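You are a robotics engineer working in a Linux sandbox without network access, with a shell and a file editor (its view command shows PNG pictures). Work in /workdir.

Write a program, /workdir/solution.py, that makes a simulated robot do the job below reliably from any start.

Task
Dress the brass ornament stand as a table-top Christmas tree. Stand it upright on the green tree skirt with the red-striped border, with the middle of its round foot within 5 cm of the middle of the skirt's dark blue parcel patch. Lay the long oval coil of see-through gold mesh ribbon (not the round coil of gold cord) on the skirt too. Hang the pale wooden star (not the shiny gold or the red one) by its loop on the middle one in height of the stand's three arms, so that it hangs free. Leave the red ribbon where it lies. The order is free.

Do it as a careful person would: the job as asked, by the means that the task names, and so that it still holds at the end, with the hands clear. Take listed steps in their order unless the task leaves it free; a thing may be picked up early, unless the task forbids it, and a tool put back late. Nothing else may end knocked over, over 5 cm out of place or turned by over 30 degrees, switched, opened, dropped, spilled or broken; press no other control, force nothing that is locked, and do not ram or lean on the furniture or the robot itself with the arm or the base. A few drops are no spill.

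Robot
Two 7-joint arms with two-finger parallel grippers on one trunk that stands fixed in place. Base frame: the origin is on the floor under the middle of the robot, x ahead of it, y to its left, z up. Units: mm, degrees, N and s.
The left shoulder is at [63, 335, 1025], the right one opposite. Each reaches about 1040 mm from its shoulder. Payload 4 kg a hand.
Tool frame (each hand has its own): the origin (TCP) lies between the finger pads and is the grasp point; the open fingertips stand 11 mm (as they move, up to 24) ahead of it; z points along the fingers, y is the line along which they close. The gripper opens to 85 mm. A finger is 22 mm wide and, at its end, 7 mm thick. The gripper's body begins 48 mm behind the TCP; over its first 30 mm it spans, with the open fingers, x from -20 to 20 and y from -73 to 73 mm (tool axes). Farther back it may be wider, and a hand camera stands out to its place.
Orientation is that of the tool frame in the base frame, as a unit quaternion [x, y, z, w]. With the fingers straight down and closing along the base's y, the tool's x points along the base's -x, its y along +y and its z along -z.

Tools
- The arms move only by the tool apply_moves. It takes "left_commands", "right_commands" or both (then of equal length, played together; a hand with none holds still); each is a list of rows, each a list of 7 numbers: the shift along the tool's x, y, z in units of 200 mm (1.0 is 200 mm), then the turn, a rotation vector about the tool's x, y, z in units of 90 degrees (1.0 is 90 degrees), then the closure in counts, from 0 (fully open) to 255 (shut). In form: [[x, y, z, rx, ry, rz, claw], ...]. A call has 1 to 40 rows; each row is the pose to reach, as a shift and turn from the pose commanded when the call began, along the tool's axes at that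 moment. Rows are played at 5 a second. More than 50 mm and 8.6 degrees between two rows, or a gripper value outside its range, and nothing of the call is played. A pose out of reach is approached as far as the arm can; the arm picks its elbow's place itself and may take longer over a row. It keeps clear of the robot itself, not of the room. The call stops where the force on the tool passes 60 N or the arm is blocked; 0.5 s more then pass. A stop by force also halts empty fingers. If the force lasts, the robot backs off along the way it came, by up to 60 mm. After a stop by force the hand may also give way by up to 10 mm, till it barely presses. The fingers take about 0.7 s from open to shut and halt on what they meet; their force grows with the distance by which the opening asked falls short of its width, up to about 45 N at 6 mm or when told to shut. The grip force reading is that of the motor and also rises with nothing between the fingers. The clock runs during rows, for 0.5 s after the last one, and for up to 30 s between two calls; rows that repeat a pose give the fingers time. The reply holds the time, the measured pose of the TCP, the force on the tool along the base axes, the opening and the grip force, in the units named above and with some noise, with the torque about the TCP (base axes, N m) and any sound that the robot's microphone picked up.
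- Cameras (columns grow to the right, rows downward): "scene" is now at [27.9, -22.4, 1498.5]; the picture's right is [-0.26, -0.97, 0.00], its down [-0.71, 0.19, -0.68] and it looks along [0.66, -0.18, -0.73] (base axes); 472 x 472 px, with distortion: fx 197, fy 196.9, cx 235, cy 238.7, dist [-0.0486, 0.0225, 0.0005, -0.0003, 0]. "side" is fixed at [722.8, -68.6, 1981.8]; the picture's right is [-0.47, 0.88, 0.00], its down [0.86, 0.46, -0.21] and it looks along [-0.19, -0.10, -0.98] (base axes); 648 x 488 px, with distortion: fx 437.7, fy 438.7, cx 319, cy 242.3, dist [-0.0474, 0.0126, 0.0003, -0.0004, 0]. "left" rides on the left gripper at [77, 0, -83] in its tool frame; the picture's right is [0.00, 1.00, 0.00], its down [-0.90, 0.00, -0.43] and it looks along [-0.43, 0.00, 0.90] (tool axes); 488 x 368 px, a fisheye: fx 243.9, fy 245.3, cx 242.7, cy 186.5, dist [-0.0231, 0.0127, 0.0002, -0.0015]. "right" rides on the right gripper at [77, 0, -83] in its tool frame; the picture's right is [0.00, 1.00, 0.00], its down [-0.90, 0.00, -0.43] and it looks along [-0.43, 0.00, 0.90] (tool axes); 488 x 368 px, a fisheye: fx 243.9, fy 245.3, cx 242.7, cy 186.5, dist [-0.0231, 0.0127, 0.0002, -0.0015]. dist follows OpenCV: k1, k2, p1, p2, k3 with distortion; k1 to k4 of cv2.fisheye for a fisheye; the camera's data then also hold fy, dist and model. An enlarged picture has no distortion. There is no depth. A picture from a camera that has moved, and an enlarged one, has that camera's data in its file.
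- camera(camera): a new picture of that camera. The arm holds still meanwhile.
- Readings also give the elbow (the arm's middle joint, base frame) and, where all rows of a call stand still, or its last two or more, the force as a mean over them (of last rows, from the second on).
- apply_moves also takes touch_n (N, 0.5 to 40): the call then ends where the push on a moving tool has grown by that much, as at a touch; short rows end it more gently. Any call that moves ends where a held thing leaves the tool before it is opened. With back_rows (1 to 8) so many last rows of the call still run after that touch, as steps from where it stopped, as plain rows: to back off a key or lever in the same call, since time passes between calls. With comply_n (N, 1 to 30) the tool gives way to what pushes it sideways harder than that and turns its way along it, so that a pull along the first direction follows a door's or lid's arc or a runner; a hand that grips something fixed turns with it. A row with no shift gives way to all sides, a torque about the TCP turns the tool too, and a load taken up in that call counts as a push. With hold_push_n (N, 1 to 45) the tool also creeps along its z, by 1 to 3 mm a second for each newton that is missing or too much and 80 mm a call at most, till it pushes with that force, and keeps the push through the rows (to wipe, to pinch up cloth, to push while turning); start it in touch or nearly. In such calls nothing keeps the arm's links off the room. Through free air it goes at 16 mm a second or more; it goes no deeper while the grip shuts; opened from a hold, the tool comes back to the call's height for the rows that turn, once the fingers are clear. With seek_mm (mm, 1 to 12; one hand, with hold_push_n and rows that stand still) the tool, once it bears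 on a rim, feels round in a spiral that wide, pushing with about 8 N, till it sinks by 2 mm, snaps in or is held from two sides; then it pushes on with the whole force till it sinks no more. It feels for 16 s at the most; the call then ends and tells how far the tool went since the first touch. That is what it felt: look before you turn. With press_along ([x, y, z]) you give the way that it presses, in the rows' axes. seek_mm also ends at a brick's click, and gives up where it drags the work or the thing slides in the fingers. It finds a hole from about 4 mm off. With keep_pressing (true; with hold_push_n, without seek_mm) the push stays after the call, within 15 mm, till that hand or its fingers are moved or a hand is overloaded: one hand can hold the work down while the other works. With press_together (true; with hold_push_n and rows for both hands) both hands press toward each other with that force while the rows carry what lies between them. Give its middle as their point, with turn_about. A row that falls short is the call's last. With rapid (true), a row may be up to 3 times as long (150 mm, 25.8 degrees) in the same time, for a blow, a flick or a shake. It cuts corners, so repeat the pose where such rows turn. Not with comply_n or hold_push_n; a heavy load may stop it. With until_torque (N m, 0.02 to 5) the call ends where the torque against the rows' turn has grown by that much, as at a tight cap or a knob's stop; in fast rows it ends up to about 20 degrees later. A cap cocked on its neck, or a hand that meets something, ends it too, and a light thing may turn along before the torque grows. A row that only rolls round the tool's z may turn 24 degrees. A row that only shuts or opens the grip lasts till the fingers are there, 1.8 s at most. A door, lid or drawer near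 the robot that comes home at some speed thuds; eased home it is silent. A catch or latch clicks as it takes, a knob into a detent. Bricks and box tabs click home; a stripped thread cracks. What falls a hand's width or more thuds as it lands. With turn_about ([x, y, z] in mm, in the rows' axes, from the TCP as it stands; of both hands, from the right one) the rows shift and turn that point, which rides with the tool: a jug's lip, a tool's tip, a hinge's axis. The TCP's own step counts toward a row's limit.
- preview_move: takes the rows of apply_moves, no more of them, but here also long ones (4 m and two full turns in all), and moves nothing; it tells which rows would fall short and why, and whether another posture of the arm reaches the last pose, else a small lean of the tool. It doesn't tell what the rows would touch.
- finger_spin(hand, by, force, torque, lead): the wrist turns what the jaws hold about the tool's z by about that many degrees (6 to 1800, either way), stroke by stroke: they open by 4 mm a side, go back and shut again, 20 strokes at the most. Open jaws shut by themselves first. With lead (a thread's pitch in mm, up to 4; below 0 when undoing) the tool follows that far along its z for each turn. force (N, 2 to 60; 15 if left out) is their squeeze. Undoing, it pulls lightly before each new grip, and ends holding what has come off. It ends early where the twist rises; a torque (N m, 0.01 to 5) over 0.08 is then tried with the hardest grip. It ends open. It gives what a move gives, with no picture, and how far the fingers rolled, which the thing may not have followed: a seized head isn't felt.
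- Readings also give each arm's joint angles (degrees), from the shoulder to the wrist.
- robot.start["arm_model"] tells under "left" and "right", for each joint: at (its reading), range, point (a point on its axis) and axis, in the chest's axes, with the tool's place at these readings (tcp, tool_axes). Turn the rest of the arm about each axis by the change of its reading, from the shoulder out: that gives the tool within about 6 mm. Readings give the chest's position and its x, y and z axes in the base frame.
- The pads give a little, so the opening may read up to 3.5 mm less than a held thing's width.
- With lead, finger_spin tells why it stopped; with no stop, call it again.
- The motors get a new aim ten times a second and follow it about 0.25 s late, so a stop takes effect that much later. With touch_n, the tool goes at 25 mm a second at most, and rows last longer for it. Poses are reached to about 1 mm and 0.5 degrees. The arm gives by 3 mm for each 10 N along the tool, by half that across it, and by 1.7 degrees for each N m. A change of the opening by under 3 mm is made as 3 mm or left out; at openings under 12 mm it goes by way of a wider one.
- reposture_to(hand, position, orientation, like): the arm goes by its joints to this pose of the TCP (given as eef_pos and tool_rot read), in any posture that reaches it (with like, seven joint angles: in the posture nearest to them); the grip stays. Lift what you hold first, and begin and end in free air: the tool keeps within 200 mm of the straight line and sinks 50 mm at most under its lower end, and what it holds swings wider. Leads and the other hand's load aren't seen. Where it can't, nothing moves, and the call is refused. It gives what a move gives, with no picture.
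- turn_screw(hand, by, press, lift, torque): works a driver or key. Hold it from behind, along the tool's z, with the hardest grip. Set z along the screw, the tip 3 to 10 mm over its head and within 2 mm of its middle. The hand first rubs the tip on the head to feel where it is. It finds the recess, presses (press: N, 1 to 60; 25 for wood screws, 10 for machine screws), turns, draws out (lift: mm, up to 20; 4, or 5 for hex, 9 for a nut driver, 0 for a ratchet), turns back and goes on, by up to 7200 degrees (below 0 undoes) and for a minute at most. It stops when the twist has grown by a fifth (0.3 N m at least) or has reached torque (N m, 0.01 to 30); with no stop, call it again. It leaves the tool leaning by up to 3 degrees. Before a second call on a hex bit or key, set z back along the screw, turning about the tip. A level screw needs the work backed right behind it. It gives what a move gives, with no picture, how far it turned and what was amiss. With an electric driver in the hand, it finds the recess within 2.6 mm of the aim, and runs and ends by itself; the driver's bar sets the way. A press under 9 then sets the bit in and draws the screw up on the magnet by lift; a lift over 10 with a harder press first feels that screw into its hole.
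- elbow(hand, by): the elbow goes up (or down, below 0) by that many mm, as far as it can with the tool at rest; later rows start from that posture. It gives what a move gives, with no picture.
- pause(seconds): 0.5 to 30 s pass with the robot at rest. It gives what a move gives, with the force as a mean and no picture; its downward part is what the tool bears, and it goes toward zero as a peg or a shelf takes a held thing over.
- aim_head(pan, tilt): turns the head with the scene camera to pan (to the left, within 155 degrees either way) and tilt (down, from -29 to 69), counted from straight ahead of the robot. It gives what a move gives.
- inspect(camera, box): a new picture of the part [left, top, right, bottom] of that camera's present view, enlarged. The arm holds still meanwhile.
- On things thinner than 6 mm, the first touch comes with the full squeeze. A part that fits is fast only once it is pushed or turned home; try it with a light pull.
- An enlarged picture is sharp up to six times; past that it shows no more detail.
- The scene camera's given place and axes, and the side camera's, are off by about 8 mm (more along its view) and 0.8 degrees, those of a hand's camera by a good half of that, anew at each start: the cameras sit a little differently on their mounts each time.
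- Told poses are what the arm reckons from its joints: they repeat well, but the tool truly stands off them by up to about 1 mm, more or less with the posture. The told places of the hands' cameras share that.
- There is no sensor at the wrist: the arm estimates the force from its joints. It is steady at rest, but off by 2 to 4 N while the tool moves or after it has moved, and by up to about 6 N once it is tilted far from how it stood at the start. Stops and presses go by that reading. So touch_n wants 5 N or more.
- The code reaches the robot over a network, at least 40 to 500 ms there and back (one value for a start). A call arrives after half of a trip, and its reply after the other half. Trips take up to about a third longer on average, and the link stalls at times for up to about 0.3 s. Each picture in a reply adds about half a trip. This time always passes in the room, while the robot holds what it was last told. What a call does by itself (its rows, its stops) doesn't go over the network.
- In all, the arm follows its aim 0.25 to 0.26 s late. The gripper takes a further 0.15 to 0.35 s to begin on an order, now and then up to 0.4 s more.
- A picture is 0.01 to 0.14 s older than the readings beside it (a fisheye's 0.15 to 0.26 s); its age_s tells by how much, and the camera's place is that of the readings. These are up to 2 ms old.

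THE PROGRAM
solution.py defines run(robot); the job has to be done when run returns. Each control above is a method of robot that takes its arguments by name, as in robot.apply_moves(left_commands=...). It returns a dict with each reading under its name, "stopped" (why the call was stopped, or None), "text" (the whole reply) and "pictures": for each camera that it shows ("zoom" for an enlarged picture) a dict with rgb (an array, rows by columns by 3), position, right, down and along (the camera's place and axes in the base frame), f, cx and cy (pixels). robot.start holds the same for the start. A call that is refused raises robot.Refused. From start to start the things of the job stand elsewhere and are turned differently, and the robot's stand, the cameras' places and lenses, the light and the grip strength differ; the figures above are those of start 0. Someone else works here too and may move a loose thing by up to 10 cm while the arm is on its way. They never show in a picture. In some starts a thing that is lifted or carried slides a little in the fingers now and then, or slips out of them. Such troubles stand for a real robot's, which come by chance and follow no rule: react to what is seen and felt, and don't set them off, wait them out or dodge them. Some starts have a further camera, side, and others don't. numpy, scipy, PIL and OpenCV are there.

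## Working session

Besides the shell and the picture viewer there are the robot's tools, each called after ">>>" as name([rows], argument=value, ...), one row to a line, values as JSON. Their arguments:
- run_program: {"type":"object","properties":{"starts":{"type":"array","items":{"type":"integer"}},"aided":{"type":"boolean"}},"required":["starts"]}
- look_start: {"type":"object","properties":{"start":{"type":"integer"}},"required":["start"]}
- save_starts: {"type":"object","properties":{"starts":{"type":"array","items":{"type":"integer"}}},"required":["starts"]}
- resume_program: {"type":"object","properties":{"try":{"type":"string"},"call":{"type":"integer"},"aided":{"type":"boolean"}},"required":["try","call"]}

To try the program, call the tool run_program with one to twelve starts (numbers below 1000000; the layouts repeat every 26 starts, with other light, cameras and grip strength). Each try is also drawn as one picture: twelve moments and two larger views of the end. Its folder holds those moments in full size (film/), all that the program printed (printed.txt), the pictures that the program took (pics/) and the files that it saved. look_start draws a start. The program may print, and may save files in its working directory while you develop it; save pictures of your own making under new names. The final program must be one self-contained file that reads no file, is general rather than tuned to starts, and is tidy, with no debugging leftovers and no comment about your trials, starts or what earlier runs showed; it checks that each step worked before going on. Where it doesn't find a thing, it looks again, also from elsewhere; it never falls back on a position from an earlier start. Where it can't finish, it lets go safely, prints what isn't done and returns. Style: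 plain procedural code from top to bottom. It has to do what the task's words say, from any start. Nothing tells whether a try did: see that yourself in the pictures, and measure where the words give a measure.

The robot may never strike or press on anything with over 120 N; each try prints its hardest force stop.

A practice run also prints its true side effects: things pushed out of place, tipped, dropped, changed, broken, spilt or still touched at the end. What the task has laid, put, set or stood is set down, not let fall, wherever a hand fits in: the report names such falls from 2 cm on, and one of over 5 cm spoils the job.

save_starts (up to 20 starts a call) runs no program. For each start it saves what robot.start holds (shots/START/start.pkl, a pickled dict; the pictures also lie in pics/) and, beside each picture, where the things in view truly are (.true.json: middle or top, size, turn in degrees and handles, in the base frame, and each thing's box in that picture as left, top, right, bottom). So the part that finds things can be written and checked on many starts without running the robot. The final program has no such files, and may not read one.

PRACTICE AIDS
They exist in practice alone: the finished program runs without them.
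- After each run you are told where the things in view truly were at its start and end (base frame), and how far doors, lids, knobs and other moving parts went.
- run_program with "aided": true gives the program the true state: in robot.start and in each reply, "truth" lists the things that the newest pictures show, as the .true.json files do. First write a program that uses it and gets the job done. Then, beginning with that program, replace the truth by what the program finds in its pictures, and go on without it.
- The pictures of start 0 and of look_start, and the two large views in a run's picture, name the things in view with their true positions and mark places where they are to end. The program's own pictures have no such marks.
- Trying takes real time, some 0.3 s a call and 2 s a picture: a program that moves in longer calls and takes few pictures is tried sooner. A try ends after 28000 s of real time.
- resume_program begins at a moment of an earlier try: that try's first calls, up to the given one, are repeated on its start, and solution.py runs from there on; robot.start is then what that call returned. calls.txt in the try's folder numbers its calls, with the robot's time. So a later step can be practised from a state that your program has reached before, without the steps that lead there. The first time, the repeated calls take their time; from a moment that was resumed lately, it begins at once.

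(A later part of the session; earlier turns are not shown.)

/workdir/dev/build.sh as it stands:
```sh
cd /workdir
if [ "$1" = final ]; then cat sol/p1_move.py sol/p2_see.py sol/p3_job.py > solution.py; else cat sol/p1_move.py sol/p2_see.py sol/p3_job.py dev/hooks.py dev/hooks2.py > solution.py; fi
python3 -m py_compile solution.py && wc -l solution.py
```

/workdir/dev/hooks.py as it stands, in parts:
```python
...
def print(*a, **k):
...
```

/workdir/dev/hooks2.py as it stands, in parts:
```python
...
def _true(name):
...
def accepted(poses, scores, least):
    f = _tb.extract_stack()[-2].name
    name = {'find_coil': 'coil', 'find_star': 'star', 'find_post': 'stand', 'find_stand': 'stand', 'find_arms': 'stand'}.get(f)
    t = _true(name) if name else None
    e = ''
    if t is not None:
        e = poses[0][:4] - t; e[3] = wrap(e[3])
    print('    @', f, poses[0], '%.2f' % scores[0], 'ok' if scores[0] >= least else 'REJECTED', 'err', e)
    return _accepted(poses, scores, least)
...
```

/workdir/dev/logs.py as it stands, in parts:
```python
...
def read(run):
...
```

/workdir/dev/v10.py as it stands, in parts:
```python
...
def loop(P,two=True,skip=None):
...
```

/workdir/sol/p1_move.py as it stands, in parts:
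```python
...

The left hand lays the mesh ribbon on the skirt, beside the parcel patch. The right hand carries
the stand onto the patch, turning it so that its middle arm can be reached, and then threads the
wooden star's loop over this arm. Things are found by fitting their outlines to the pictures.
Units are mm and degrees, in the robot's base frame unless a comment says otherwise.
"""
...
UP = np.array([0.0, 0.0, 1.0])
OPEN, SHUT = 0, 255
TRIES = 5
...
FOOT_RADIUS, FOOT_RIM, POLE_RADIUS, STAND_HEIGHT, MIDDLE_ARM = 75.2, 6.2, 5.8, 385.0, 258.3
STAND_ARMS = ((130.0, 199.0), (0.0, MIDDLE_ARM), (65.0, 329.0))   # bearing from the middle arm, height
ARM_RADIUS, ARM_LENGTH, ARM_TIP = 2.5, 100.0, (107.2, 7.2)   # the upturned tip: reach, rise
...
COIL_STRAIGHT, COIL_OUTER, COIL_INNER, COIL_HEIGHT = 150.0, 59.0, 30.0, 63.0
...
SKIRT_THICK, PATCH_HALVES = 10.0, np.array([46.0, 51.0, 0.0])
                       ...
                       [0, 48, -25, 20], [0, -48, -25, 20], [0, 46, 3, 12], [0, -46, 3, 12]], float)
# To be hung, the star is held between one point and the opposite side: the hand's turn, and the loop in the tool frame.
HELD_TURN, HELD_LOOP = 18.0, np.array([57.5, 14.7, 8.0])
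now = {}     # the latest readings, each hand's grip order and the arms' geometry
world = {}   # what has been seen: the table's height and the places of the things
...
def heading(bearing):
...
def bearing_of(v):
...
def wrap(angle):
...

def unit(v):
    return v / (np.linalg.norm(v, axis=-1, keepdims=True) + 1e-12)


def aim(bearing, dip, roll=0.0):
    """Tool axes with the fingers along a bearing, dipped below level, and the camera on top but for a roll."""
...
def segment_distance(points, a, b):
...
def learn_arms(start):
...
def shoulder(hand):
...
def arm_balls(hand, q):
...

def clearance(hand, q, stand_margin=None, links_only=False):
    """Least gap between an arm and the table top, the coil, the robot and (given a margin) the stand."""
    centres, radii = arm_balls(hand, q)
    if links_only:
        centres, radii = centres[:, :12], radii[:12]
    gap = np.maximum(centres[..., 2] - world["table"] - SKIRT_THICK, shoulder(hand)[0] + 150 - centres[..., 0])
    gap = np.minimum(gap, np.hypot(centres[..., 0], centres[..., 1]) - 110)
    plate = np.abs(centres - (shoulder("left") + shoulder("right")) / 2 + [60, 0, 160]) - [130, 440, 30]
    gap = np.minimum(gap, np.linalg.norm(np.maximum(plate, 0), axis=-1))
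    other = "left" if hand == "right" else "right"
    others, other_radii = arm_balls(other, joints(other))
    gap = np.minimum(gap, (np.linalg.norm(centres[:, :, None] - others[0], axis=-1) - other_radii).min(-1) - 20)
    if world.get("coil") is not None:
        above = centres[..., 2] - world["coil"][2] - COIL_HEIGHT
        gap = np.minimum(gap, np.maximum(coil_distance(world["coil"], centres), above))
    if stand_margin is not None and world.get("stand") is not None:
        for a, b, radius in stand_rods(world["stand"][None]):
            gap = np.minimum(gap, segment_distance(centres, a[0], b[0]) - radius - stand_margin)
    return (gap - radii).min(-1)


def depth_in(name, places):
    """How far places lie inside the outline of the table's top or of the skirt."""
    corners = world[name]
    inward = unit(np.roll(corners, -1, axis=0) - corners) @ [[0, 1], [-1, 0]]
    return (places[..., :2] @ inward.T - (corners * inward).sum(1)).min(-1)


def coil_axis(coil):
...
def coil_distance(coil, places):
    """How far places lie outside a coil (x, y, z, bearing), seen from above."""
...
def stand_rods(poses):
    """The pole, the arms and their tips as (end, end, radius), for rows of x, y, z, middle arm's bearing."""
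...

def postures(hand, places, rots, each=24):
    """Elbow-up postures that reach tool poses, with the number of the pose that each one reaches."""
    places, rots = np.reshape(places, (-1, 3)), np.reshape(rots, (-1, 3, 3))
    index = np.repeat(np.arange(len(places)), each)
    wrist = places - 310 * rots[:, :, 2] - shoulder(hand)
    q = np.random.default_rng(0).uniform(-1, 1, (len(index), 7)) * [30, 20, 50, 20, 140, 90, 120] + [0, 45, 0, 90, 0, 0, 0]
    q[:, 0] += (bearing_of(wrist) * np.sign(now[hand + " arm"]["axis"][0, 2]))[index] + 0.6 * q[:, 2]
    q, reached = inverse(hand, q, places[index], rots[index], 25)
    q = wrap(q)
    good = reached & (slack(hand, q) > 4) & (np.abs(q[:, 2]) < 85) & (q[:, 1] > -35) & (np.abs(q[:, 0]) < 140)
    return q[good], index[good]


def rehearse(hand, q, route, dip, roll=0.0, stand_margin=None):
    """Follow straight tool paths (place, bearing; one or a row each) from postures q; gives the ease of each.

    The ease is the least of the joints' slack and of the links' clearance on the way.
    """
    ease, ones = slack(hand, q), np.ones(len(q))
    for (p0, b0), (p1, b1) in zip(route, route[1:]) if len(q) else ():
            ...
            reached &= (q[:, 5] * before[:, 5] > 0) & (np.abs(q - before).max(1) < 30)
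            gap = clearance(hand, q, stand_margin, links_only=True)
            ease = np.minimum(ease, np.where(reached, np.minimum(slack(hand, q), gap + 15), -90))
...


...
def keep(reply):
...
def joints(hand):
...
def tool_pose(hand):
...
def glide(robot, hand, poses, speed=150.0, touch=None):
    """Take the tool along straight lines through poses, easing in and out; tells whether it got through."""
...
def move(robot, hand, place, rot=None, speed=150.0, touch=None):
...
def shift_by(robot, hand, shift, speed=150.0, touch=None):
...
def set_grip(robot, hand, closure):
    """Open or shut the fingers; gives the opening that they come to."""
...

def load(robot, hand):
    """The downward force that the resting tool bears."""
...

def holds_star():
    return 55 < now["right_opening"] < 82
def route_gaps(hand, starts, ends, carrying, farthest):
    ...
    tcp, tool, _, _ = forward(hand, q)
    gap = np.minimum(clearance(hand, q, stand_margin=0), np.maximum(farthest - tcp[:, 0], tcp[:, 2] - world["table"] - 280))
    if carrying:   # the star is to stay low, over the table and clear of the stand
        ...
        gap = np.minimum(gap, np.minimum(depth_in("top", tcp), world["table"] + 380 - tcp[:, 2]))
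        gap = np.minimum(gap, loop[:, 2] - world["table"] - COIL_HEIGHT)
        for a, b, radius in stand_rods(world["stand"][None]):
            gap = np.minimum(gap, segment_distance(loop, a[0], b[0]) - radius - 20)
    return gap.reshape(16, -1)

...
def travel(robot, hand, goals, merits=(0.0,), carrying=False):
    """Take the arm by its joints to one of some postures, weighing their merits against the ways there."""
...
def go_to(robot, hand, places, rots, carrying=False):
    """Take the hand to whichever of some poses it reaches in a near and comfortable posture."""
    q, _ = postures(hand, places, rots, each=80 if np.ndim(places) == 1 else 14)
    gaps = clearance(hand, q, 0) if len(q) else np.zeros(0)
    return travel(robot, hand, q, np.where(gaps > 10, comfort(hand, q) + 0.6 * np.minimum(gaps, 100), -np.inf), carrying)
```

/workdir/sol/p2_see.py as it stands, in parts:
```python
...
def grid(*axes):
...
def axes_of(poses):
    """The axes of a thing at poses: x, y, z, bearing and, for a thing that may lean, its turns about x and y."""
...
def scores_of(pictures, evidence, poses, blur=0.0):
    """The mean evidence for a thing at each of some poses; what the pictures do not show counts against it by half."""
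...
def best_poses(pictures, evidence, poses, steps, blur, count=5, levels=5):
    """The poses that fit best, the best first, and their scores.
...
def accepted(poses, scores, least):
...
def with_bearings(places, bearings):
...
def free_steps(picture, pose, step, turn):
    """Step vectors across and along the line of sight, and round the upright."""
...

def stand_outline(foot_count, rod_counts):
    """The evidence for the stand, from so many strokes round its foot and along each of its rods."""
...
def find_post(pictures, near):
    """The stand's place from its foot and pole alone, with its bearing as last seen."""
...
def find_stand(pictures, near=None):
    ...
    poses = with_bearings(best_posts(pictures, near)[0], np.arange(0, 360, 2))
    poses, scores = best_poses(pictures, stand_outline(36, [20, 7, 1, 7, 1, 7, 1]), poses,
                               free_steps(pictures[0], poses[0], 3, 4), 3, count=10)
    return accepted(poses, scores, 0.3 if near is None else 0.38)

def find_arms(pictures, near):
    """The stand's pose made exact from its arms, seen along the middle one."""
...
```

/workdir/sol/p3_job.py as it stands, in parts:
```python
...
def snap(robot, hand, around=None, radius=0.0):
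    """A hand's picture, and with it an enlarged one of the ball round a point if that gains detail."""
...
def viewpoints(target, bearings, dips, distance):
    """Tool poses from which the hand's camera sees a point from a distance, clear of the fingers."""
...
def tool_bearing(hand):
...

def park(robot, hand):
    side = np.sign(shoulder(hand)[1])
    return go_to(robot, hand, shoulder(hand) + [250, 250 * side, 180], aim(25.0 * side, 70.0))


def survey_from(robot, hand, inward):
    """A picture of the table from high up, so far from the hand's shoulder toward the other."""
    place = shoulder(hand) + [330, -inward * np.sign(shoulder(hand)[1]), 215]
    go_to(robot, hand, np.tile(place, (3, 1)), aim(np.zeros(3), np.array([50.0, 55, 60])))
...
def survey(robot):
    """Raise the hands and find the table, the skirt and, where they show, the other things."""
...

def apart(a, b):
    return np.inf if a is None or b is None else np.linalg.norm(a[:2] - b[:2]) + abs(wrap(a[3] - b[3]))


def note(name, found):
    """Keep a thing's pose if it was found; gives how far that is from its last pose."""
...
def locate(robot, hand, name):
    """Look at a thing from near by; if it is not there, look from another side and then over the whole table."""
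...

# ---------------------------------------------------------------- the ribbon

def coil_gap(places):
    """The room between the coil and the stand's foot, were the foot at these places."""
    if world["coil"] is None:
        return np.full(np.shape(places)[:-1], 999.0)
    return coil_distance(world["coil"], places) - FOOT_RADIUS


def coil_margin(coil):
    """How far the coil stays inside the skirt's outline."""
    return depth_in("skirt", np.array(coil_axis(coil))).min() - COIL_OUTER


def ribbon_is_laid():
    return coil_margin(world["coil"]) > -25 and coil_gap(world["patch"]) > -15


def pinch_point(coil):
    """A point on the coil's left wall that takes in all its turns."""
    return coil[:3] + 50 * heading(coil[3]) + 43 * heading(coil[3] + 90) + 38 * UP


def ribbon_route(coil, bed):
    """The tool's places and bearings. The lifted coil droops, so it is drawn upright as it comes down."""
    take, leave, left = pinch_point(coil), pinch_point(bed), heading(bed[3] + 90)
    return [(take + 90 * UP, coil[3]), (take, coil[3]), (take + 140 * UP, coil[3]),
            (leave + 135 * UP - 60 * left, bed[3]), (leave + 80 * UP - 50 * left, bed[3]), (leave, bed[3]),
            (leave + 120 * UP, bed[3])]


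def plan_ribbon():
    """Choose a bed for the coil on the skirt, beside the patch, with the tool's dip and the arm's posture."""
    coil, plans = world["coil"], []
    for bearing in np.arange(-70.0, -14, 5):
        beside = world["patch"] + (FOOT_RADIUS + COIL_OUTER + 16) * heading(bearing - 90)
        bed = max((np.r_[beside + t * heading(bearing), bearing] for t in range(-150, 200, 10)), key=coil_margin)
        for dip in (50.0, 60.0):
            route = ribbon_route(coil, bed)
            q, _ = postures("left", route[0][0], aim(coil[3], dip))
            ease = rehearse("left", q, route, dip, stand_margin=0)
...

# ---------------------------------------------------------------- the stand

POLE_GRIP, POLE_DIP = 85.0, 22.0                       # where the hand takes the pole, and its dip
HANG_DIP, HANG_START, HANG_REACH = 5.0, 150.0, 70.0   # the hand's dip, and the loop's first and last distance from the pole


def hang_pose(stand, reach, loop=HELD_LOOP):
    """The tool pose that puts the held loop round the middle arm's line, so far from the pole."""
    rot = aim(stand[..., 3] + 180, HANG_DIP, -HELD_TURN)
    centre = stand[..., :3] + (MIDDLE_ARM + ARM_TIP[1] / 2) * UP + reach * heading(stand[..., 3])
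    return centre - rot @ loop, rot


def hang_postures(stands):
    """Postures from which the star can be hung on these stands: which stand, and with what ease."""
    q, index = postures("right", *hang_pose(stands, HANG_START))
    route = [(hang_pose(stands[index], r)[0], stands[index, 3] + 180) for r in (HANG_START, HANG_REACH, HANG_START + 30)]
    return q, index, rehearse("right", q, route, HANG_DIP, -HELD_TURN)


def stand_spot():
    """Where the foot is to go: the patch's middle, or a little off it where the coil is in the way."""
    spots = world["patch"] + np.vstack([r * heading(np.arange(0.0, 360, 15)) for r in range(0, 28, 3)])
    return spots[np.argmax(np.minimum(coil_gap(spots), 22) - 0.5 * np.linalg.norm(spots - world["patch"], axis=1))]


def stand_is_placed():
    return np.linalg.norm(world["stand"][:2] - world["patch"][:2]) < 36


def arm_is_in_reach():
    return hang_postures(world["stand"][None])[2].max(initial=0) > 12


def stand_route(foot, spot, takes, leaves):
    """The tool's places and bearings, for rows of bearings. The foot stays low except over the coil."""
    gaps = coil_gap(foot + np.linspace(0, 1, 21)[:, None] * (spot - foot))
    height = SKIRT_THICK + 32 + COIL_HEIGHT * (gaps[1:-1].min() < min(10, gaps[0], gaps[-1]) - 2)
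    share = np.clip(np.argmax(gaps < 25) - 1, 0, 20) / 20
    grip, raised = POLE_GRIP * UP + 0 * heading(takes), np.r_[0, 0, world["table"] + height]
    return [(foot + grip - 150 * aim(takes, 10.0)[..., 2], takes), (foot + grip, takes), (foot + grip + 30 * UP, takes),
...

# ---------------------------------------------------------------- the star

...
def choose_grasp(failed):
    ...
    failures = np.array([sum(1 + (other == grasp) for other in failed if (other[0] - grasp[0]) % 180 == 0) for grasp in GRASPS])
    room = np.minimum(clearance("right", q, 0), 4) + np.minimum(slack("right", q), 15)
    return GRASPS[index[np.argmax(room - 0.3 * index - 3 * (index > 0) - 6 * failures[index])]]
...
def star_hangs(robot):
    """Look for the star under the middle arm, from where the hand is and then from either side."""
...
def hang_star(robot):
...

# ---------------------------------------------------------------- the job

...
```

```bash
cd /workdir && cp -r sol sol_v15 && python3 - <<'EOF'
import re
p1=open('sol/p1_move.py').read(); p2=open('sol/p2_see.py').read(); p3=open('sol/p3_job.py').read()
def rep(s,a,b):
    assert s.count(a)==1,(s.count(a),a); return s.replace(a,b)
def between(s,a,b): 
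    i=s.index(a); return s[i:s.index(b,i)]
# ---- p1
p1=rep(p1,between(p1,'The left hand lays the mesh','Units are mm'),'''The right hand carries the stand onto the parcel patch, turning its middle arm to the right, while
the left hand's camera watches that it does not slide. The right hand then threads the wooden
star's loop over this arm. Last, the left hand swings the mesh ribbon round the stand and lays it
on the skirt's near side. Things are found by fitting their outlines to the hands' pictures.
''')
p1=rep(p1,between(p1,'def clearance(','def depth_in'),'''def clearance(hand, q, near_stand=False, near_ground=False):
    """Least gap between an arm and the table top, the coil, the robot and the stand, but for what the hand works at."""
    centres, radii = arm_balls(hand, q)
    gap = np.maximum(centres[..., 2] - world["table"] - SKIRT_THICK, shoulder(hand)[0] + 150 - centres[..., 0])
    if world.get("coil") is not None:
        above = centres[..., 2] - world["coil"][2] - COIL_HEIGHT
        gap = np.minimum(gap, np.maximum(coil_distance(world["coil"], centres), above))
    if near_ground:
        gap[:, -GRIPPER_BALLS:] = np.inf
    gap = np.minimum(gap, np.hypot(centres[..., 0], centres[..., 1]) - 110)
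    plate = np.abs(centres - (shoulder("left") + shoulder("right")) / 2 + [60, 0, 160]) - [130, 440, 30]
    gap = np.minimum(gap, np.linalg.norm(np.maximum(plate, 0), axis=-1))
    other = "left" if hand == "right" else "right"
    others, other_radii = arm_balls(other, joints(other))
    gap = np.minimum(gap, (np.linalg.norm(centres[:, :, None] - others[0], axis=-1) - other_radii).min(-1) - 20)
    if world.get("stand") is not None and not near_stand:
        gap = np.minimum(gap, stand_distance(centres))
    return (gap - radii).min(-1)


''')
p1=rep(p1,'def postures(','''def stand_distance(places):
    return np.min([segment_distance(places, a[0], b[0]) - radius for a, b, radius in stand_rods(world["stand"][None])], axis=0)


def postures(''')
p1=rep(p1,'roll=0.0, stand_margin=None):','roll=0.0, near_stand=True):')
p1=rep(p1,"of the links' clearance on the way","of the arm's clearance on the way")
p1=rep(p1,'clearance(hand, q, stand_margin, links_only=True)','clearance(hand, q, near_stand, near_ground=True)')
p1=rep(p1,'clearance(hand, q, stand_margin=0)','clearance(hand, q)')
p1=rep(p1,'clearance(hand, q, 0) if','clearance(hand, q) if')
p1=rep(p1,'''        gap = np.minimum(gap, loop[:, 2] - world["table"] - COIL_HEIGHT)
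        for a, b, radius in stand_rods(world["stand"][None]):
            gap = np.minimum(gap, segment_distance(loop, a[0], b[0]) - radius - 20)
''','''        gap = np.minimum(gap, np.minimum(loop[:, 2] - world["table"] - COIL_HEIGHT, stand_distance(loop) - 20))
''')
p1=rep(p1,between(p1,'def load(','def holds_star'),'')
p1=rep(p1,"# To be hung,","GRIPPER_BALLS = 9   # so many of them, the last ones, make up the gripper and its camera\n# To be hung,")
# ---- p2
p2=rep(p2,'def stand_outline(foot_count, rod_counts):','def stand_outline(foot_count=36, rod_counts=(20, 7, 1, 7, 1, 7, 1)):')
p2=rep(p2,'''stand_outline(36, [20, 7, 1, 7, 1, 7, 1]), poses,
                               free_steps(pictures[0], poses[0], 3, 4), 3, count=10)''','''stand_outline(), poses, free_steps(pictures[0], poses[0], 3, 4), 3, count=10)''')
p2=rep(p2,'def find_arms(','''def find_held_stand(pictures, near):
    """The pose of the stand in the other hand: about as expected, or lower."""
    steps = np.array([free_steps(pictures[-1], near, 3, 0)[0], [0, 0, 3, 0], [0, 0, 0, 4]])
    poses = near + grid(np.arange(-6, 7), np.arange(-38, 7), np.arange(-1, 2)) @ steps
    return accepted(*best_poses(pictures[-1:], stand_outline(), poses, steps, 3, levels=3), 0.25)


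def find_arms(''')
# ---- p3
ribbon=between(p3,'# ---------------------------------------------------------------- the ribbon','# ---------------------------------------------------------------- the stand')
p3=p3.replace(ribbon,'')
p3=rep(p3,between(p3,'def park(','def survey_from'),'''def park(robot, hand):
    """Take a hand out of the way; from there the left one's camera sees the patch and the table beyond it."""
    if hand == "right":
        return go_to(robot, hand, shoulder(hand) + [250, -250, 180], aim(-25.0, 70.0))
    return go_to(robot, hand, *viewpoints(world["patch"] + 170 * UP, (-70, -62, -55), (8, 15), 600))


''')
stand='''# ---------------------------------------------------------------- the stand

POLE_GRIP, POLE_DIP, POLE_LIFT = 85.0, 22.0, 38.0     # where the hand takes the pole, its dip, and how far it lifts
HANG_DIP, HANG_START, HANG_REACH = 5.0, 150.0, 70.0   # the hand's dip, and the loop's first and last distance from the pole
ARM_BEARINGS = np.arange(250.0, 291, 5)               # with the middle arm to the right, no arm is in the ribbon's way


def hang_pose(stand, reach, loop=HELD_LOOP):
    """The tool pose that puts the held loop round the middle arm's line, so far from the pole."""
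    rot = aim(stand[..., 3] + 180, HANG_DIP, -HELD_TURN)
    centre = stand[..., :3] + (MIDDLE_ARM + ARM_TIP[1] / 2) * UP + reach * heading(stand[..., 3])
    return centre - rot @ loop, rot


def hang_postures(stands):
    """Postures from which the star can be hung on these stands: which stand, and with what ease."""
    q, index = postures("right", *hang_pose(stands, HANG_START))
    route = [(hang_pose(stands[index], r)[0], stands[index, 3] + 180) for r in (HANG_START, HANG_REACH, HANG_START + 30)]
    return q, index, rehearse("right", q, route, HANG_DIP, -HELD_TURN)


def coil_gap(places):
    """The room between the coil and the stand's foot, were the foot at these places."""
    if world["coil"] is None:
        return np.full(np.shape(places)[:-1], 999.0)
    return coil_distance(world["coil"], places) - FOOT_RADIUS


def stand_spot():
    """Where the foot is to go: just beyond the patch's middle, to leave room for the coil, and clear of the coil."""
    spots = world["patch"] + np.vstack([r * heading(np.arange(0.0, 360, 15)) for r in range(0, 25, 3)])
    best = world["patch"] + 15 * unit(world["patch"] * [1, 1, 0])
    return spots[np.argmax(np.minimum(coil_gap(spots), 15) - 0.5 * np.linalg.norm(spots - best, axis=1))]


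def stand_is_placed():
    return world["stand"] is not None and np.linalg.norm(world["stand"][:2] - world["patch"][:2]) < 32


def stand_is_turned():
    return np.abs(wrap(world["stand"][3] - ARM_BEARINGS)).min() < 3 and hang_postures(world["stand"][None])[2].max(initial=0) > 12


def stand_route(foot, spot, takes, leaves):
    """The tool's places and bearings, for rows of bearings."""
    grip = POLE_GRIP * UP + 0 * heading(takes)
    return [(foot + grip - 150 * aim(takes, 10.0)[..., 2], takes), (foot + grip, takes), (foot + grip + POLE_LIFT * UP, takes),
            (np.r_[spot[:2], foot[2] + POLE_LIFT] + grip, leaves), (spot + grip, leaves),
            (spot + grip - 150 * aim(leaves, 10.0)[..., 2], leaves)]


def plan_stand(spot):
    """Choose the bearings along which the hand takes and leaves the stand, and the arm's first posture."""
    stand = world["stand"]
    _, index, ease = hang_postures(with_bearings(spot[None], ARM_BEARINGS))
    ease = np.array([ease[index == k].max(initial=0) for k in range(len(ARM_BEARINGS))])
    wanted = ARM_BEARINGS[ease >= min(25, ease.max())].mean()
    takes = bearing_of(stand[:3] - shoulder("right")) + np.arange(-70.0, 71, 10)
    takes = takes[np.abs(wrap(takes + 180 - stand[3] - STAND_ARMS[0][0])) > 55]   # not under the lowest arm
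    q, index = postures("right", stand_route(stand[:3], spot, takes, takes)[0][0], aim(takes, POLE_DIP), each=10)
    leaves = bearing_of(spot - shoulder("right")) + np.arange(-60.0, 61, 10)
    free = clearance("right", q) > 8 if len(q) else np.zeros(0, bool)
    if not free.any():
        return None
    q, takes, leaves = np.repeat(q[free], 13, axis=0), np.repeat(takes[index[free]], 13), np.tile(leaves, free.sum())
    leaves += (wanted - stand[3] - leaves + takes + 5) % 10 - 5
    ease, miss = rehearse("right", q, stand_route(stand[:3], spot, takes, leaves), POLE_DIP), np.abs(wrap(stand[3] + leaves - takes - wanted))
    merit = (np.minimum(ease, 22) - 0.35 * miss - 20 * (miss > 11) - 100 * (ease < 6)
             - 0.02 * np.abs(leaves - takes) - 0.02 * np.abs(q - joints("right")).sum(1))
    best = np.argmax(merit)
    return (takes[best], leaves[best], q[best]) if ease[best] >= 6 else None


def holds_pole():
    return 6 < now["right_opening"] < 20


def take_pole(robot, bearing):
    """Close in on the pole in two steps, looking before each, and grip it."""
    for back, allowed, speed, touch in ((70, 30, 80, None), (0, 15, 35, 8)):
        if note("stand", find_post(snap(robot, "right"), world["stand"])) > allowed:
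            return False
        place = world["stand"][:3] + POLE_GRIP * UP - back * aim(bearing, 10.0)[:, 2]
        if not move(robot, "right", place, aim(bearing, POLE_DIP), speed, touch):
            return False
    set_grip(robot, "right", SHUT)
    return holds_pole()


def sight_sag(robot, turn, default):
    """How much lower than at a fresh grip the held stand hangs, to the left hand's camera."""
    expected = np.r_[tool_pose("right")[0] - POLE_GRIP * UP, tool_bearing("right") + turn]
    found = find_held_stand(snap(robot, "left", expected[:3] + 150 * UP, 240), expected)
    return default if found is None else expected[2] - found[2]


def guide_stand(robot, lift, over, turn):
    """Lift the stand and carry it in short legs. Where the pole has slid, rise by as much before going on; gives the slide."""
    start, end = np.r_[lift], np.r_[over]
    legs = int(max(np.linalg.norm(end[:3] - start[:3]) / 35, abs(end[3] - start[3]) / 25)) + 1
    zero, slide = sight_sag(robot, turn, 0.0), 0.0
    for stop in np.linspace(start, end, legs + 1):
        for _ in range(2 * TRIES):
            if not (move(robot, "right", stop[:3] + slide * UP, aim(stop[3], POLE_DIP), speed=70) and holds_pole()):
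                return slide
            last, slide = slide, max(sight_sag(robot, turn, zero + slide) - zero, 0)
            if slide < last + 6:
                break
    return slide


def carry_stand(robot):
    """Take the stand by its pole and stand it on the patch; the hand ends open and drawn back."""
    spot = stand_spot()
    plan = plan_stand(spot)
    if plan is None or not travel(robot, "right", plan[2]):
        return
    take, leave, _ = plan
    if take_pole(robot, take):
        turn = world["stand"][3] - take
        slide = guide_stand(robot, *stand_route(world["stand"][:3], spot, take, leave)[2:4], turn)
        if holds_pole():
            shift_by(robot, "right", -(POLE_LIFT + 25) * UP, speed=15, touch=7)
        world["stand"] = np.r_[tool_pose("right")[0][:2], spot[2], tool_bearing("right") + turn]
        set_grip(robot, "right", OPEN)
        if slide > 15:
            move(robot, "right", world["stand"][:3] + POLE_GRIP * UP, speed=40, touch=7)
    set_grip(robot, "right", OPEN)
    back = 150 - np.linalg.norm((world["stand"][:3] - tool_pose("right")[0])[:2])
    shift_by(robot, "right", -max(back, 1) * aim(tool_bearing("right"), 10.0)[:, 2], speed=90)


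def place_stand(robot, dressed=False):
    for attempt in range(TRIES + 1):
        if not locate(robot, "right", "stand"):
            return False
        if stand_is_placed() and (dressed or stand_is_turned()) or attempt == TRIES:
            return stand_is_placed()
        carry_stand(robot)


'''
p3=rep(p3,between(p3,'# ---------------------------------------------------------------- the stand','# ---------------------------------------------------------------- the star'),stand)
p3=rep(p3,'clearance("right", q, 0), 4)','clearance("right", q), 4)')
tail='''# ---------------------------------------------------------------- the ribbon

def coil_margin(coil):
    """How far the coil stays inside the skirt's outline."""
    return depth_in("skirt", np.array(coil_axis(coil))).min() - COIL_OUTER


def tree_place():
    return world["stand"][:3] if stand_is_placed() else world["patch"]


def ribbon_is_laid():
    return coil_margin(world["coil"]) > -20 and coil_gap(tree_place()) > -20


def pinch_point(coil):
    """A point on the coil's left wall that takes in all its turns."""
    return coil[:3] + 50 * heading(coil[3]) + 43 * heading(coil[3] + 90) + 38 * UP


def ribbon_route(coil, bed):
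    """The tool's places and bearings round the stand. The lifted coil droops, so it is drawn upright as it comes down."""
    take, leave, left, pivot = pinch_point(coil), pinch_point(bed), heading(bed[3] + 90), tree_place()
    first, last = ((place - pivot) @ axes_of(pose) for place, pose in ((take + 140 * UP, coil), (leave + 135 * UP, bed)))
    swing = []
    for t in (0, 0.25, 0.5, 0.75, 1):
        pose = np.r_[pivot, coil[3] + t * (bed[3] - coil[3])]
        swing.append((pivot + axes_of(pose) @ (first + t * (last - first)), pose[3]))
    return [(take + 90 * UP, coil[3]), (take, coil[3]), *swing,
            (leave + 80 * UP - 50 * left, bed[3]), (leave, bed[3]), (leave + 120 * UP, bed[3])]


def plan_ribbon():
    """Choose a bed for the coil on the skirt, before the stand, and the tool's route, its dip and the arm's posture."""
    coil, plans = world["coil"].copy(), []
    coil[3] += 180 * ((tree_place() - coil[:3]) @ heading(coil[3] + 90) > 0)   # so that the stand is on its right
    coil[3] = 115 + wrap(coil[3] - 115)
    for bearing in np.arange(100.0, 131, 5):
        beside = np.r_[tree_place()[:2], world["patch"][2]] + (FOOT_RADIUS + COIL_OUTER + 14) * heading(bearing + 90)
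        bed = max((np.r_[beside + t * heading(bearing), bearing] for t in range(-150, 150, 5)), key=coil_margin)
        route = ribbon_route(coil, bed)
        for dip in (65.0, 75.0, 85.0):
            q, _ = postures("left", route[0][0], aim(coil[3], dip))
            ease = rehearse("left", q, route, dip, near_stand=False)
            merit = np.minimum(ease, 25) - 0.03 * np.abs(q - joints("left")).sum(1) - 0.05 * np.abs(q[:, 2])
            merit += 0.7 * min(coil_margin(bed), 22) - 0.5 * abs(bearing - 115) - 0.2 * abs(dip - 75)
            plans += [(merit[k], route, dip, q[k]) for k in np.flatnonzero(ease > 5)]
    return max(plans, key=lambda plan: plan[0])[1:] if plans else None


def holds_ribbon():
    return now["left_opening"] > 1


def carry_ribbon(robot, wary):
    """Pinch the coil's wall and lay the coil on its bed; the hand ends open and above the table."""
    plan = plan_ribbon()
    if plan is None or not travel(robot, "left", plan[2]):
        return
    route, dip, _ = plan
    if wary and scores_of(snap(robot, "left"), coil_evidence, world["coil"][None], 5)[0] < -1:
        return
    _, take, lift, *swing, low, leave, away = [(p, aim(b, dip)) for p, b in route]
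    if move(robot, "left", *take, speed=60, touch=12):
        set_grip(robot, "left", SHUT)
        for poses, speed in (([lift], 60), (swing, 110), ([low, leave], 55)):
            if not (holds_ribbon() and glide(robot, "left", poses, speed)):
                break
        place, bearing = tool_pose("left")[0], tool_bearing("left")
        if holds_ribbon() and place[2] > leave[0][2] + 8:
            move(robot, "left", np.r_[place[:2], leave[0][2]], speed=40, touch=8)
        world["coil"] = np.r_[(place - pinch_point(np.r_[0, 0, 0, bearing]))[:2], world["patch"][2], bearing]
        set_grip(robot, "left", 80)
    move(robot, "left", np.r_[tool_pose("left")[0][:2], away[0][2]], speed=80)
    set_grip(robot, "left", OPEN)


def lay_ribbon(robot):
    for attempt in range(TRIES + 1):
        expected = world["coil"]
        if not locate(robot, "left", "coil"):
            return False
        if ribbon_is_laid() or attempt == TRIES:
            return ribbon_is_laid()
        carry_ribbon(robot, wary=attempt == 0 or apart(expected, world["coil"]) > 30)


# ---------------------------------------------------------------- the job

def run(robot):
    now.clear()
    world.clear()
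    keep(robot.start)
    learn_arms(robot.start)
    now["left grip"] = now["right grip"] = OPEN
    if not survey(robot):
        print("Nothing is done: the skirt's parcel patch was not found.")
        return
    park(robot, "left")
    hung = False
    for _ in range(2):   # the second round checks that all still holds, and mends what does not
        stood = place_stand(robot, hung)
        hung = world["stand"] is not None and (hung and star_hangs(robot) or hang_star(robot))
        park(robot, "right")
        laid = lay_ribbon(robot)
        park(robot, "left")
    for done, step in ((stood, "the stand is not on the patch"), (laid, "the mesh ribbon is not on the skirt"),
                       (hung, "the wooden star does not hang on the middle arm")):
        if not done:
            print("Not done:", step)
'''
p3=p3[:p3.index('# ---------------------------------------------------------------- the job')]+tail
p3=rep(p3,'''def apart(a, b):
    return np.inf if a is None or b is None else np.linalg.norm(a[:2] - b[:2]) + abs(wrap(a[3] - b[3]))
''','''def apart(a, b):
    """How far two poses differ, in mm and degrees; a half turn does not count, as the coil looks the same after one."""
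    return np.inf if a is None or b is None else np.linalg.norm(a[:2] - b[:2]) + abs(wrap(2 * (a[3] - b[3]))) / 2
''')
open('sol/p1_move.py','w').write(p1); open('sol/p2_see.py','w').write(p2); open('sol/p3_job.py','w').write(p3)
h=open('dev/hooks2.py').read()
h=h.replace("'find_arms': 'stand'}","'find_arms': 'stand', 'find_held_stand': 'stand'}")
h+='''
_sight_sag = sight_sag
def sight_sag(robot, turn, default):
    s = _sight_sag(robot, turn, default); t = _true('stand')
    print('    @@ sag %.1f true %s' % (s, '' if t is None else '%.1f' % (tool_pose('right')[0][2] - POLE_GRIP - t[2])))
    return s
'''
open('dev/hooks2.py','w').write(h)
EOF
bash dev/build.sh
```

```text
1273 solution.py
```

>>> run_program(starts=[58,59,63], aided=true)

```text
start 58: the program crashed; ended at 239 s after 144 calls; force stops 0; side effects: none; picture: runs/017_start58/film.png
truly, at the start (base frame, mm): brass ornament stand middle [527.0, -433.0, 952.0], turned 60.0 degrees; tree skirt middle [776.0, 65.0, 766.0], its own corners [[629.0, -86.0, 771.0], [630.0, -86.0, 776.0], [629.0, -86.0, 762.0], [629.0, -86.0, 767.0]], 26% lying open; gold wired mesh ribbon middle [758.0, 381.0, 792.0], its own corners [[620.0, 375.0, 760.0], [620.0, 375.0, 823.0], [781.0, 442.0, 823.0], [781.0, 442.0, 760.0]], 14% lying open; wooden star ornament middle [480.0, -103.0, 764.0], turned 180.0 degrees; middle arm of the stand top [466.0, -412.0, 1022.0], turned -95.0 degrees
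truly, at the end (base frame, mm): brass ornament stand middle [772.0, 152.0, 962.0], turned 139.0 degrees; tree skirt middle [776.0, 65.0, 766.0], its own corners [[629.0, -86.0, 771.0], [630.0, -86.0, 776.0], [629.0, -86.0, 762.0], [629.0, -86.0, 767.0]], 26% lying open; gold wired mesh ribbon middle [758.0, 381.0, 792.0], its own corners [[620.0, 375.0, 760.0], [620.0, 375.0, 823.0], [781.0, 442.0, 823.0], [781.0, 442.0, 760.0]], 14% lying open; wooden star ornament middle [740.0, 96.0, 978.0], turned -15.0 degrees; middle arm of the stand top [740.0, 96.0, 1032.0], turned -16.0 degrees; gold cord garland middle [564.0, 647.0, 765.0]; matte green bauble middle [768.0, 646.0, 798.0], turned -135.0 degrees; banded green bauble middle [768.0, 575.0, 798.0], turned -135.0 degrees; red ribbon middle [696.0, 481.0, 762.0], its own corners [[925.0, 512.0, 767.0], [925.0, 449.0, 767.0], [463.0, 449.0, 762.0], [463.0, 512.0, 762.0]], 38% lying open; shiny green bauble middle [768.0, 716.0, 798.0], turned -135.0 degrees; silver bell ornament middle [625.0, 830.0, 806.0], turned -90.0 degrees; pine cone ornament middle [550.0, 830.0, 810.0], turned -90.0 degrees; gold bell ornament middle [700.0, 830.0, 806.0], turned -90.0 degrees; matte silver bauble middle [839.0, 646.0, 798.0], turned -135.0 degrees; banded silver bauble middle [839.0, 575.0, 798.0], turned -135.0 degrees; pine cone ornament middle [475.0, 830.0, 810.0], turned -90.0 degrees
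truly, parts that move: right back drawer slides from 0 (shut) to 320 (open) mm: 0 at the start, 0 to 0 on the way, 0 at the end; middle back drawer slides from 0 (shut) to 320 (open) mm: 0 at the start, 0 to 0 on the way, 0 at the end
cpu 31 s
Traceback (most recent call last):
  File "solution.py", line 1219, in run
    _run(_Spy(robot))
    ~~~~^^^^^^^^^^^^^
  File "solution.py", line 1167, in run
    laid = lay_ribbon(robot)
  File "solution.py", line 1252, in g
    r = f(*a, **k)
  File "solution.py", line 1147, in lay_ribbon
    carry_ribbon(robot, wary=attempt == 0 or apart(expected, world["coil"]) > 30)
    ~~~~~~~~~~~~^^^^^^^^^^^^^^^^^^^^^^^^^^^^^^^^^^^^^^^^^^^^^^^^^^^^^^^^^^^^^^^^^
  File "solution.py", line 1252, in g
    r = f(*a, **k)
  File "solution.py", line 1119, in carry_ribbon
    plan = plan_ribbon()
  File "solution.py", line 1103, in plan_ribbon
    route = ribbon_route(coil, bed)
  File "solution.py", line 1090, in ribbon_route
    swing.append((pivot + axes_of(pose) @ (first + t * (last - first)), pose[3]))
                          ~~~~~~~~~~~~~~^~~~~~~~~~~~~~~~~~~~~~~~~~~~~~
ValueError: matmul: Input operand 1 has a mismatch in its core dimension 0, with gufunc signature (n?,k),(k,m?)->(n?,m?) (size 1 is different from 3)

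start 59: the program crashed; ended at 247 s after 134 calls; force stops 0; side effects: none; picture: runs/017_start59/film.png
truly, at the start (base frame, mm): brass ornament stand middle [660.0, -374.0, 952.0], turned -6.0 degrees; tree skirt middle [726.0, 65.0, 766.0], its own corners [[579.0, -86.0, 771.0], [580.0, -86.0, 776.0], [579.0, -86.0, 762.0], [579.0, -86.0, 767.0]], 26% lying open; gold wired mesh ribbon middle [708.0, 381.0, 792.0], its own corners [[570.0, 375.0, 760.0], [570.0, 375.0, 823.0], [731.0, 442.0, 823.0], [731.0, 442.0, 760.0]], 14% lying open; wooden star ornament middle [430.0, -103.0, 764.0], turned 180.0 degrees; middle arm of the stand top [655.0, -309.0, 1022.0], turned -161.0 degrees
truly, at the end (base frame, mm): brass ornament stand middle [723.0, 145.0, 962.0], turned 136.0 degrees; tree skirt middle [726.0, 65.0, 766.0], its own corners [[579.0, -86.0, 771.0], [580.0, -86.0, 776.0], [579.0, -86.0, 762.0], [579.0, -86.0, 767.0]], 26% lying open; gold wired mesh ribbon middle [708.0, 381.0, 792.0], its own corners [[570.0, 375.0, 760.0], [570.0, 375.0, 823.0], [731.0, 442.0, 823.0], [731.0, 442.0, 760.0]], 14% lying open; wooden star ornament middle [688.0, 94.0, 978.0], turned -21.0 degrees; middle arm of the stand top [687.0, 90.0, 1032.0], turned -19.0 degrees; banded green bauble middle [718.0, 575.0, 798.0], turned -135.0 degrees; gold cord garland middle [514.0, 647.0, 765.0]; matte green bauble middle [718.0, 646.0, 798.0], turned -135.0 degrees; red ribbon middle [646.0, 481.0, 762.0], its own corners [[875.0, 512.0, 767.0], [875.0, 449.0, 767.0], [413.0, 449.0, 762.0], [413.0, 512.0, 762.0]], 38% lying open; shiny green bauble middle [718.0, 716.0, 798.0], turned -135.0 degrees; banded silver bauble middle [789.0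, 575.0, 798.0], turned -135.0 degrees; matte silver bauble middle [789.0, 646.0, 798.0], turned -135.0 degrees; shiny silver bauble middle [789.0, 716.0, 798.0], turned -135.0 degrees; silver bell ornament middle [575.0, 830.0, 806.0], turned -90.0 degrees; gold bell ornament middle [650.0, 830.0, 806.0], turned -90.0 degrees; pine cone ornament middle [500.0, 830.0, 810.0], turned -90.0 degrees
truly, parts that move: right back drawer slides from 0 (shut) to 320 (open) mm: 0 at the start, 0 to 0 on the way, 0 at the end; middle back drawer slides from 0 (shut) to 320 (open) mm: 0 at the start, 0 to 0 on the way, 0 at the end
cpu 30 s
Traceback (most recent call last):
  File "solution.py", line 1219, in run
    _run(_Spy(robot))
    ~~~~^^^^^^^^^^^^^
  File "solution.py", line 1167, in run
    laid = lay_ribbon(robot)
  File "solution.py", line 1252, in g
    r = f(*a, **k)
  File "solution.py", line 1147, in lay_ribbon
    carry_ribbon(robot, wary=attempt == 0 or apart(expected, world["coil"]) > 30)
    ~~~~~~~~~~~~^^^^^^^^^^^^^^^^^^^^^^^^^^^^^^^^^^^^^^^^^^^^^^^^^^^^^^^^^^^^^^^^^
  File "solution.py", line 1252, in g
    r = f(*a, **k)
  File "solution.py", line 1119, in carry_ribbon
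    plan = plan_ribbon()
  File "solution.py", line 1103, in plan_ribbon
    route = ribbon_route(coil, bed)
  File "solution.py", line 1090, in ribbon_route
    swing.append((pivot + axes_of(pose) @ (first + t * (last - first)), pose[3]))
                          ~~~~~~~~~~~~~~^~~~~~~~~~~~~~~~~~~~~~~~~~~~~~
ValueError: matmul: Input operand 1 has a mismatch in its core dimension 0, with gufunc signature (n?,k),(k,m?)->(n?,m?) (size 1 is different from 3)

start 63: the program crashed; ended at 214 s after 147 calls; force stops 0; side effects: none; picture: runs/017_start63/film.png
truly, at the start (base frame, mm): brass ornament stand middle [511.0, -528.0, 952.0], turned -155.0 degrees; tree skirt middle [776.0, -35.0, 766.0], its own corners [[629.0, -186.0, 771.0], [630.0, -186.0, 776.0], [629.0, -186.0, 762.0], [629.0, -186.0, 767.0]], 26% lying open; gold wired mesh ribbon middle [758.0, 281.0, 792.0], its own corners [[620.0, 275.0, 760.0], [620.0, 275.0, 823.0], [781.0, 342.0, 823.0], [781.0, 342.0, 760.0]], 14% lying open; wooden star ornament middle [480.0, -203.0, 764.0], turned 180.0 degrees; middle arm of the stand top [548.0, -581.0, 1022.0], turned 50.0 degrees
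truly, at the end (base frame, mm): brass ornament stand middle [771.0, 50.0, 962.0], turned 139.0 degrees; tree skirt middle [776.0, -35.0, 766.0], its own corners [[629.0, -186.0, 771.0], [630.0, -186.0, 776.0], [629.0, -186.0, 762.0], [629.0, -186.0, 767.0]], 26% lying open; gold wired mesh ribbon middle [758.0, 281.0, 792.0], its own corners [[620.0, 275.0, 760.0], [620.0, 275.0, 823.0], [781.0, 342.0, 823.0], [781.0, 342.0, 760.0]], 14% lying open; wooden star ornament middle [738.0, -5.0, 978.0], turned -16.0 degrees; middle arm of the stand top [738.0, -6.0, 1032.0], turned -16.0 degrees; gold cord garland middle [564.0, 547.0, 765.0]; red ribbon middle [696.0, 381.0, 762.0], its own corners [[925.0, 412.0, 767.0], [925.0, 349.0, 767.0], [463.0, 349.0, 762.0], [463.0, 412.0, 762.0]], 38% lying open; banded green bauble middle [768.0, 475.0, 798.0], turned -135.0 degrees; matte green bauble middle [768.0, 546.0, 798.0], turned -135.0 degrees; shiny green bauble middle [768.0, 616.0, 798.0], turned -135.0 degrees; pine cone ornament middle [550.0, 730.0, 810.0], turned -90.0 degrees; silver bell ornament middle [625.0, 730.0, 806.0], turned -90.0 degrees; pine cone ornament middle [475.0, 730.0, 810.0], turned -90.0 degrees; gold bell ornament middle [700.0, 730.0, 806.0], turned -90.0 degrees; banded silver bauble middle [839.0, 475.0, 798.0], turned -135.0 degrees; matte silver bauble middle [839.0, 546.0, 798.0], turned -135.0 degrees
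truly, parts that move: right back drawer slides from 0 (shut) to 320 (open) mm: 0 at the start, 0 to 0 on the way, 0 at the end; middle back drawer slides from 0 (shut) to 320 (open) mm: 0 at the start, 0 to 0 on the way, 0 at the end
cpu 31 s
Traceback (most recent call last):
  File "solution.py", line 1219, in run
    _run(_Spy(robot))
    ~~~~^^^^^^^^^^^^^
  File "solution.py", line 1167, in run
    laid = lay_ribbon(robot)
  File "solution.py", line 1252, in g
    r = f(*a, **k)
  File "solution.py", line 1147, in lay_ribbon
    carry_ribbon(robot, wary=attempt == 0 or apart(expected, world["coil"]) > 30)
    ~~~~~~~~~~~~^^^^^^^^^^^^^^^^^^^^^^^^^^^^^^^^^^^^^^^^^^^^^^^^^^^^^^^^^^^^^^^^^
  File "solution.py", line 1252, in g
    r = f(*a, **k)
  File "solution.py", line 1119, in carry_ribbon
    plan = plan_ribbon()
  File "solution.py", line 1103, in plan_ribbon
    route = ribbon_route(coil, bed)
  File "solution.py", line 1090, in ribbon_route
    swing.append((pivot + axes_of(pose) @ (first + t * (last - first)), pose[3]))
                          ~~~~~~~~~~~~~~^~~~~~~~~~~~~~~~~~~~~~~~~~~~~~
ValueError: matmul: Input operand 1 has a mismatch in its core dimension 0, with gufunc signature (n?,k),(k,m?)->(n?,m?) (size 1 is different from 3)
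```

```bash
cd /workdir && python3 - <<'EOF'
p3=open('sol/p3_job.py').read()
a=p3.index("    first, last = ((place - pivot)"); b=p3.index("    return [(take + 90 * UP, coil[3])")
p3=p3[:a]+'''    first, last = (turned(place - pivot, -pose[3]) for place, pose in ((take + 140 * UP, coil), (leave + 135 * UP, bed)))
    swing = [(pivot + turned(offset, bearing), bearing)
             for offset, bearing in zip(np.linspace(first, last, 5), np.linspace(coil[3], bed[3], 5))]
'''+p3[b:]
open('sol/p3_job.py','w').write(p3)
p1=open('sol/p1_move.py').read()
p1=p1.replace('def unit(v):','''def turned(v, angle):
    return v[0] * heading(angle) + v[1] * heading(angle + 90) + v[2] * UP


def unit(v):''')
open('sol/p1_move.py','w').write(p1)
EOF
bash dev/build.sh; for s in 58 59 63; do echo == $s; grep -E "find_held_stand|@@ sag|> carry_stand" runs/017_start$s/trace.txt | sed -E 's/.*find_held_stand \[.*\] ([0-9.]+) (ok|REJ).*/\1/; s/ *@@ sag (.*) true (.*)/(\1|\2)/' | tr '\n' ' '; echo; done; grep -n "locate left coil" -A8 runs/017_start63/trace.txt | cut -c1-160; tail -4 runs/017_start63/calls.txt
```

```text
1275 solution.py
== 58
  > carry_stand  0.48 (-2.6|4.3) 0.55 (-1.9|5.4) 0.58 (-2.7|4.2) 0.65 (-2.1|4.7) 0.65 (-2.2|4.3) 0.61 (-1.4|5.2) 0.63 (-1.5|4.6) 0.69 (0.2|9.7) 0.64 (2.5|8.1) 0.54 (2.4|7.3) 0.39 (8.5|16.0) 0.49 (8.6|14.6) 0.55 (8.3|14.8) 0.43 (8.6|14.9) 0.45 (8.2|14.8) 0.51 (8.3|13.6) 0.50 (8.8|14.7) 0.48 (9.3|15.8) 0.45 (8.8|15.4) 0.50 (9.1|15.4) 0.61 (9.7|15.1) 
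== 59
  > carry_stand  0.43 (-9.3|2.8) 0.50 (-9.4|3.6) 0.54 (-8.7|4.4) 0.53 (-8.0|3.4) 0.54 (-8.4|3.8) 0.57 (-7.5|3.3) 0.61 (-7.5|2.9) 0.59 (-6.6|4.7) 0.63 (-6.3|3.9) 0.56 (-6.0|3.9) 0.58 (-5.5|3.7) 0.45 (-4.4|4.6) 0.68 (-4.7|3.4) 0.54 (-3.5|4.3) 0.65 (-3.1|4.1) 0.52 (-3.1|3.9) 0.62 (-3.4|3.3) 0.77 (-1.5|4.7) 
== 63
  > carry_stand  0.67 (5.5|4.6) 0.67 (5.4|4.9) 0.79 (5.2|5.7) 0.72 (5.1|4.7) 0.74 (13.4|14.2) 0.44 (12.2|15.7) 0.47 (13.7|14.9) 0.67 (12.7|14.2) 0.52 (12.4|14.7) 0.61 (11.8|14.0) 0.39 (11.3|14.5) 0.45 (12.2|14.9) 0.38 (12.5|16.1) 0.41 (11.8|15.1) 0.53 (12.0|14.9) 0.59 (10.4|14.2) 0.46 (11.7|16.0) 0.56 (12.3|15.4) 0.55 (14.7|17.8) 0.66 (13.0|16.6) 0.69 (13.6|18.5) 0.78 (13.1|17.4) 
194:  > locate left coil 
195-   #146 t214 repost l p[574, 493, 1018] q[-54, 35, -14, 90, 128, -69, -63] F[-0.7, 1.1, -3.3] o85.2/0  
196-    @ find_coil [755.3 282.2 759.2   0. ] 0.85 ok err 
197-  < locate True t214
198-  > carry_ribbon {'wary': True}
199-cpu 31 s
144 208.6 s reposture_to
145 211.4 s reposture_to
146 214.1 s reposture_to
147 214.2 s camera
```

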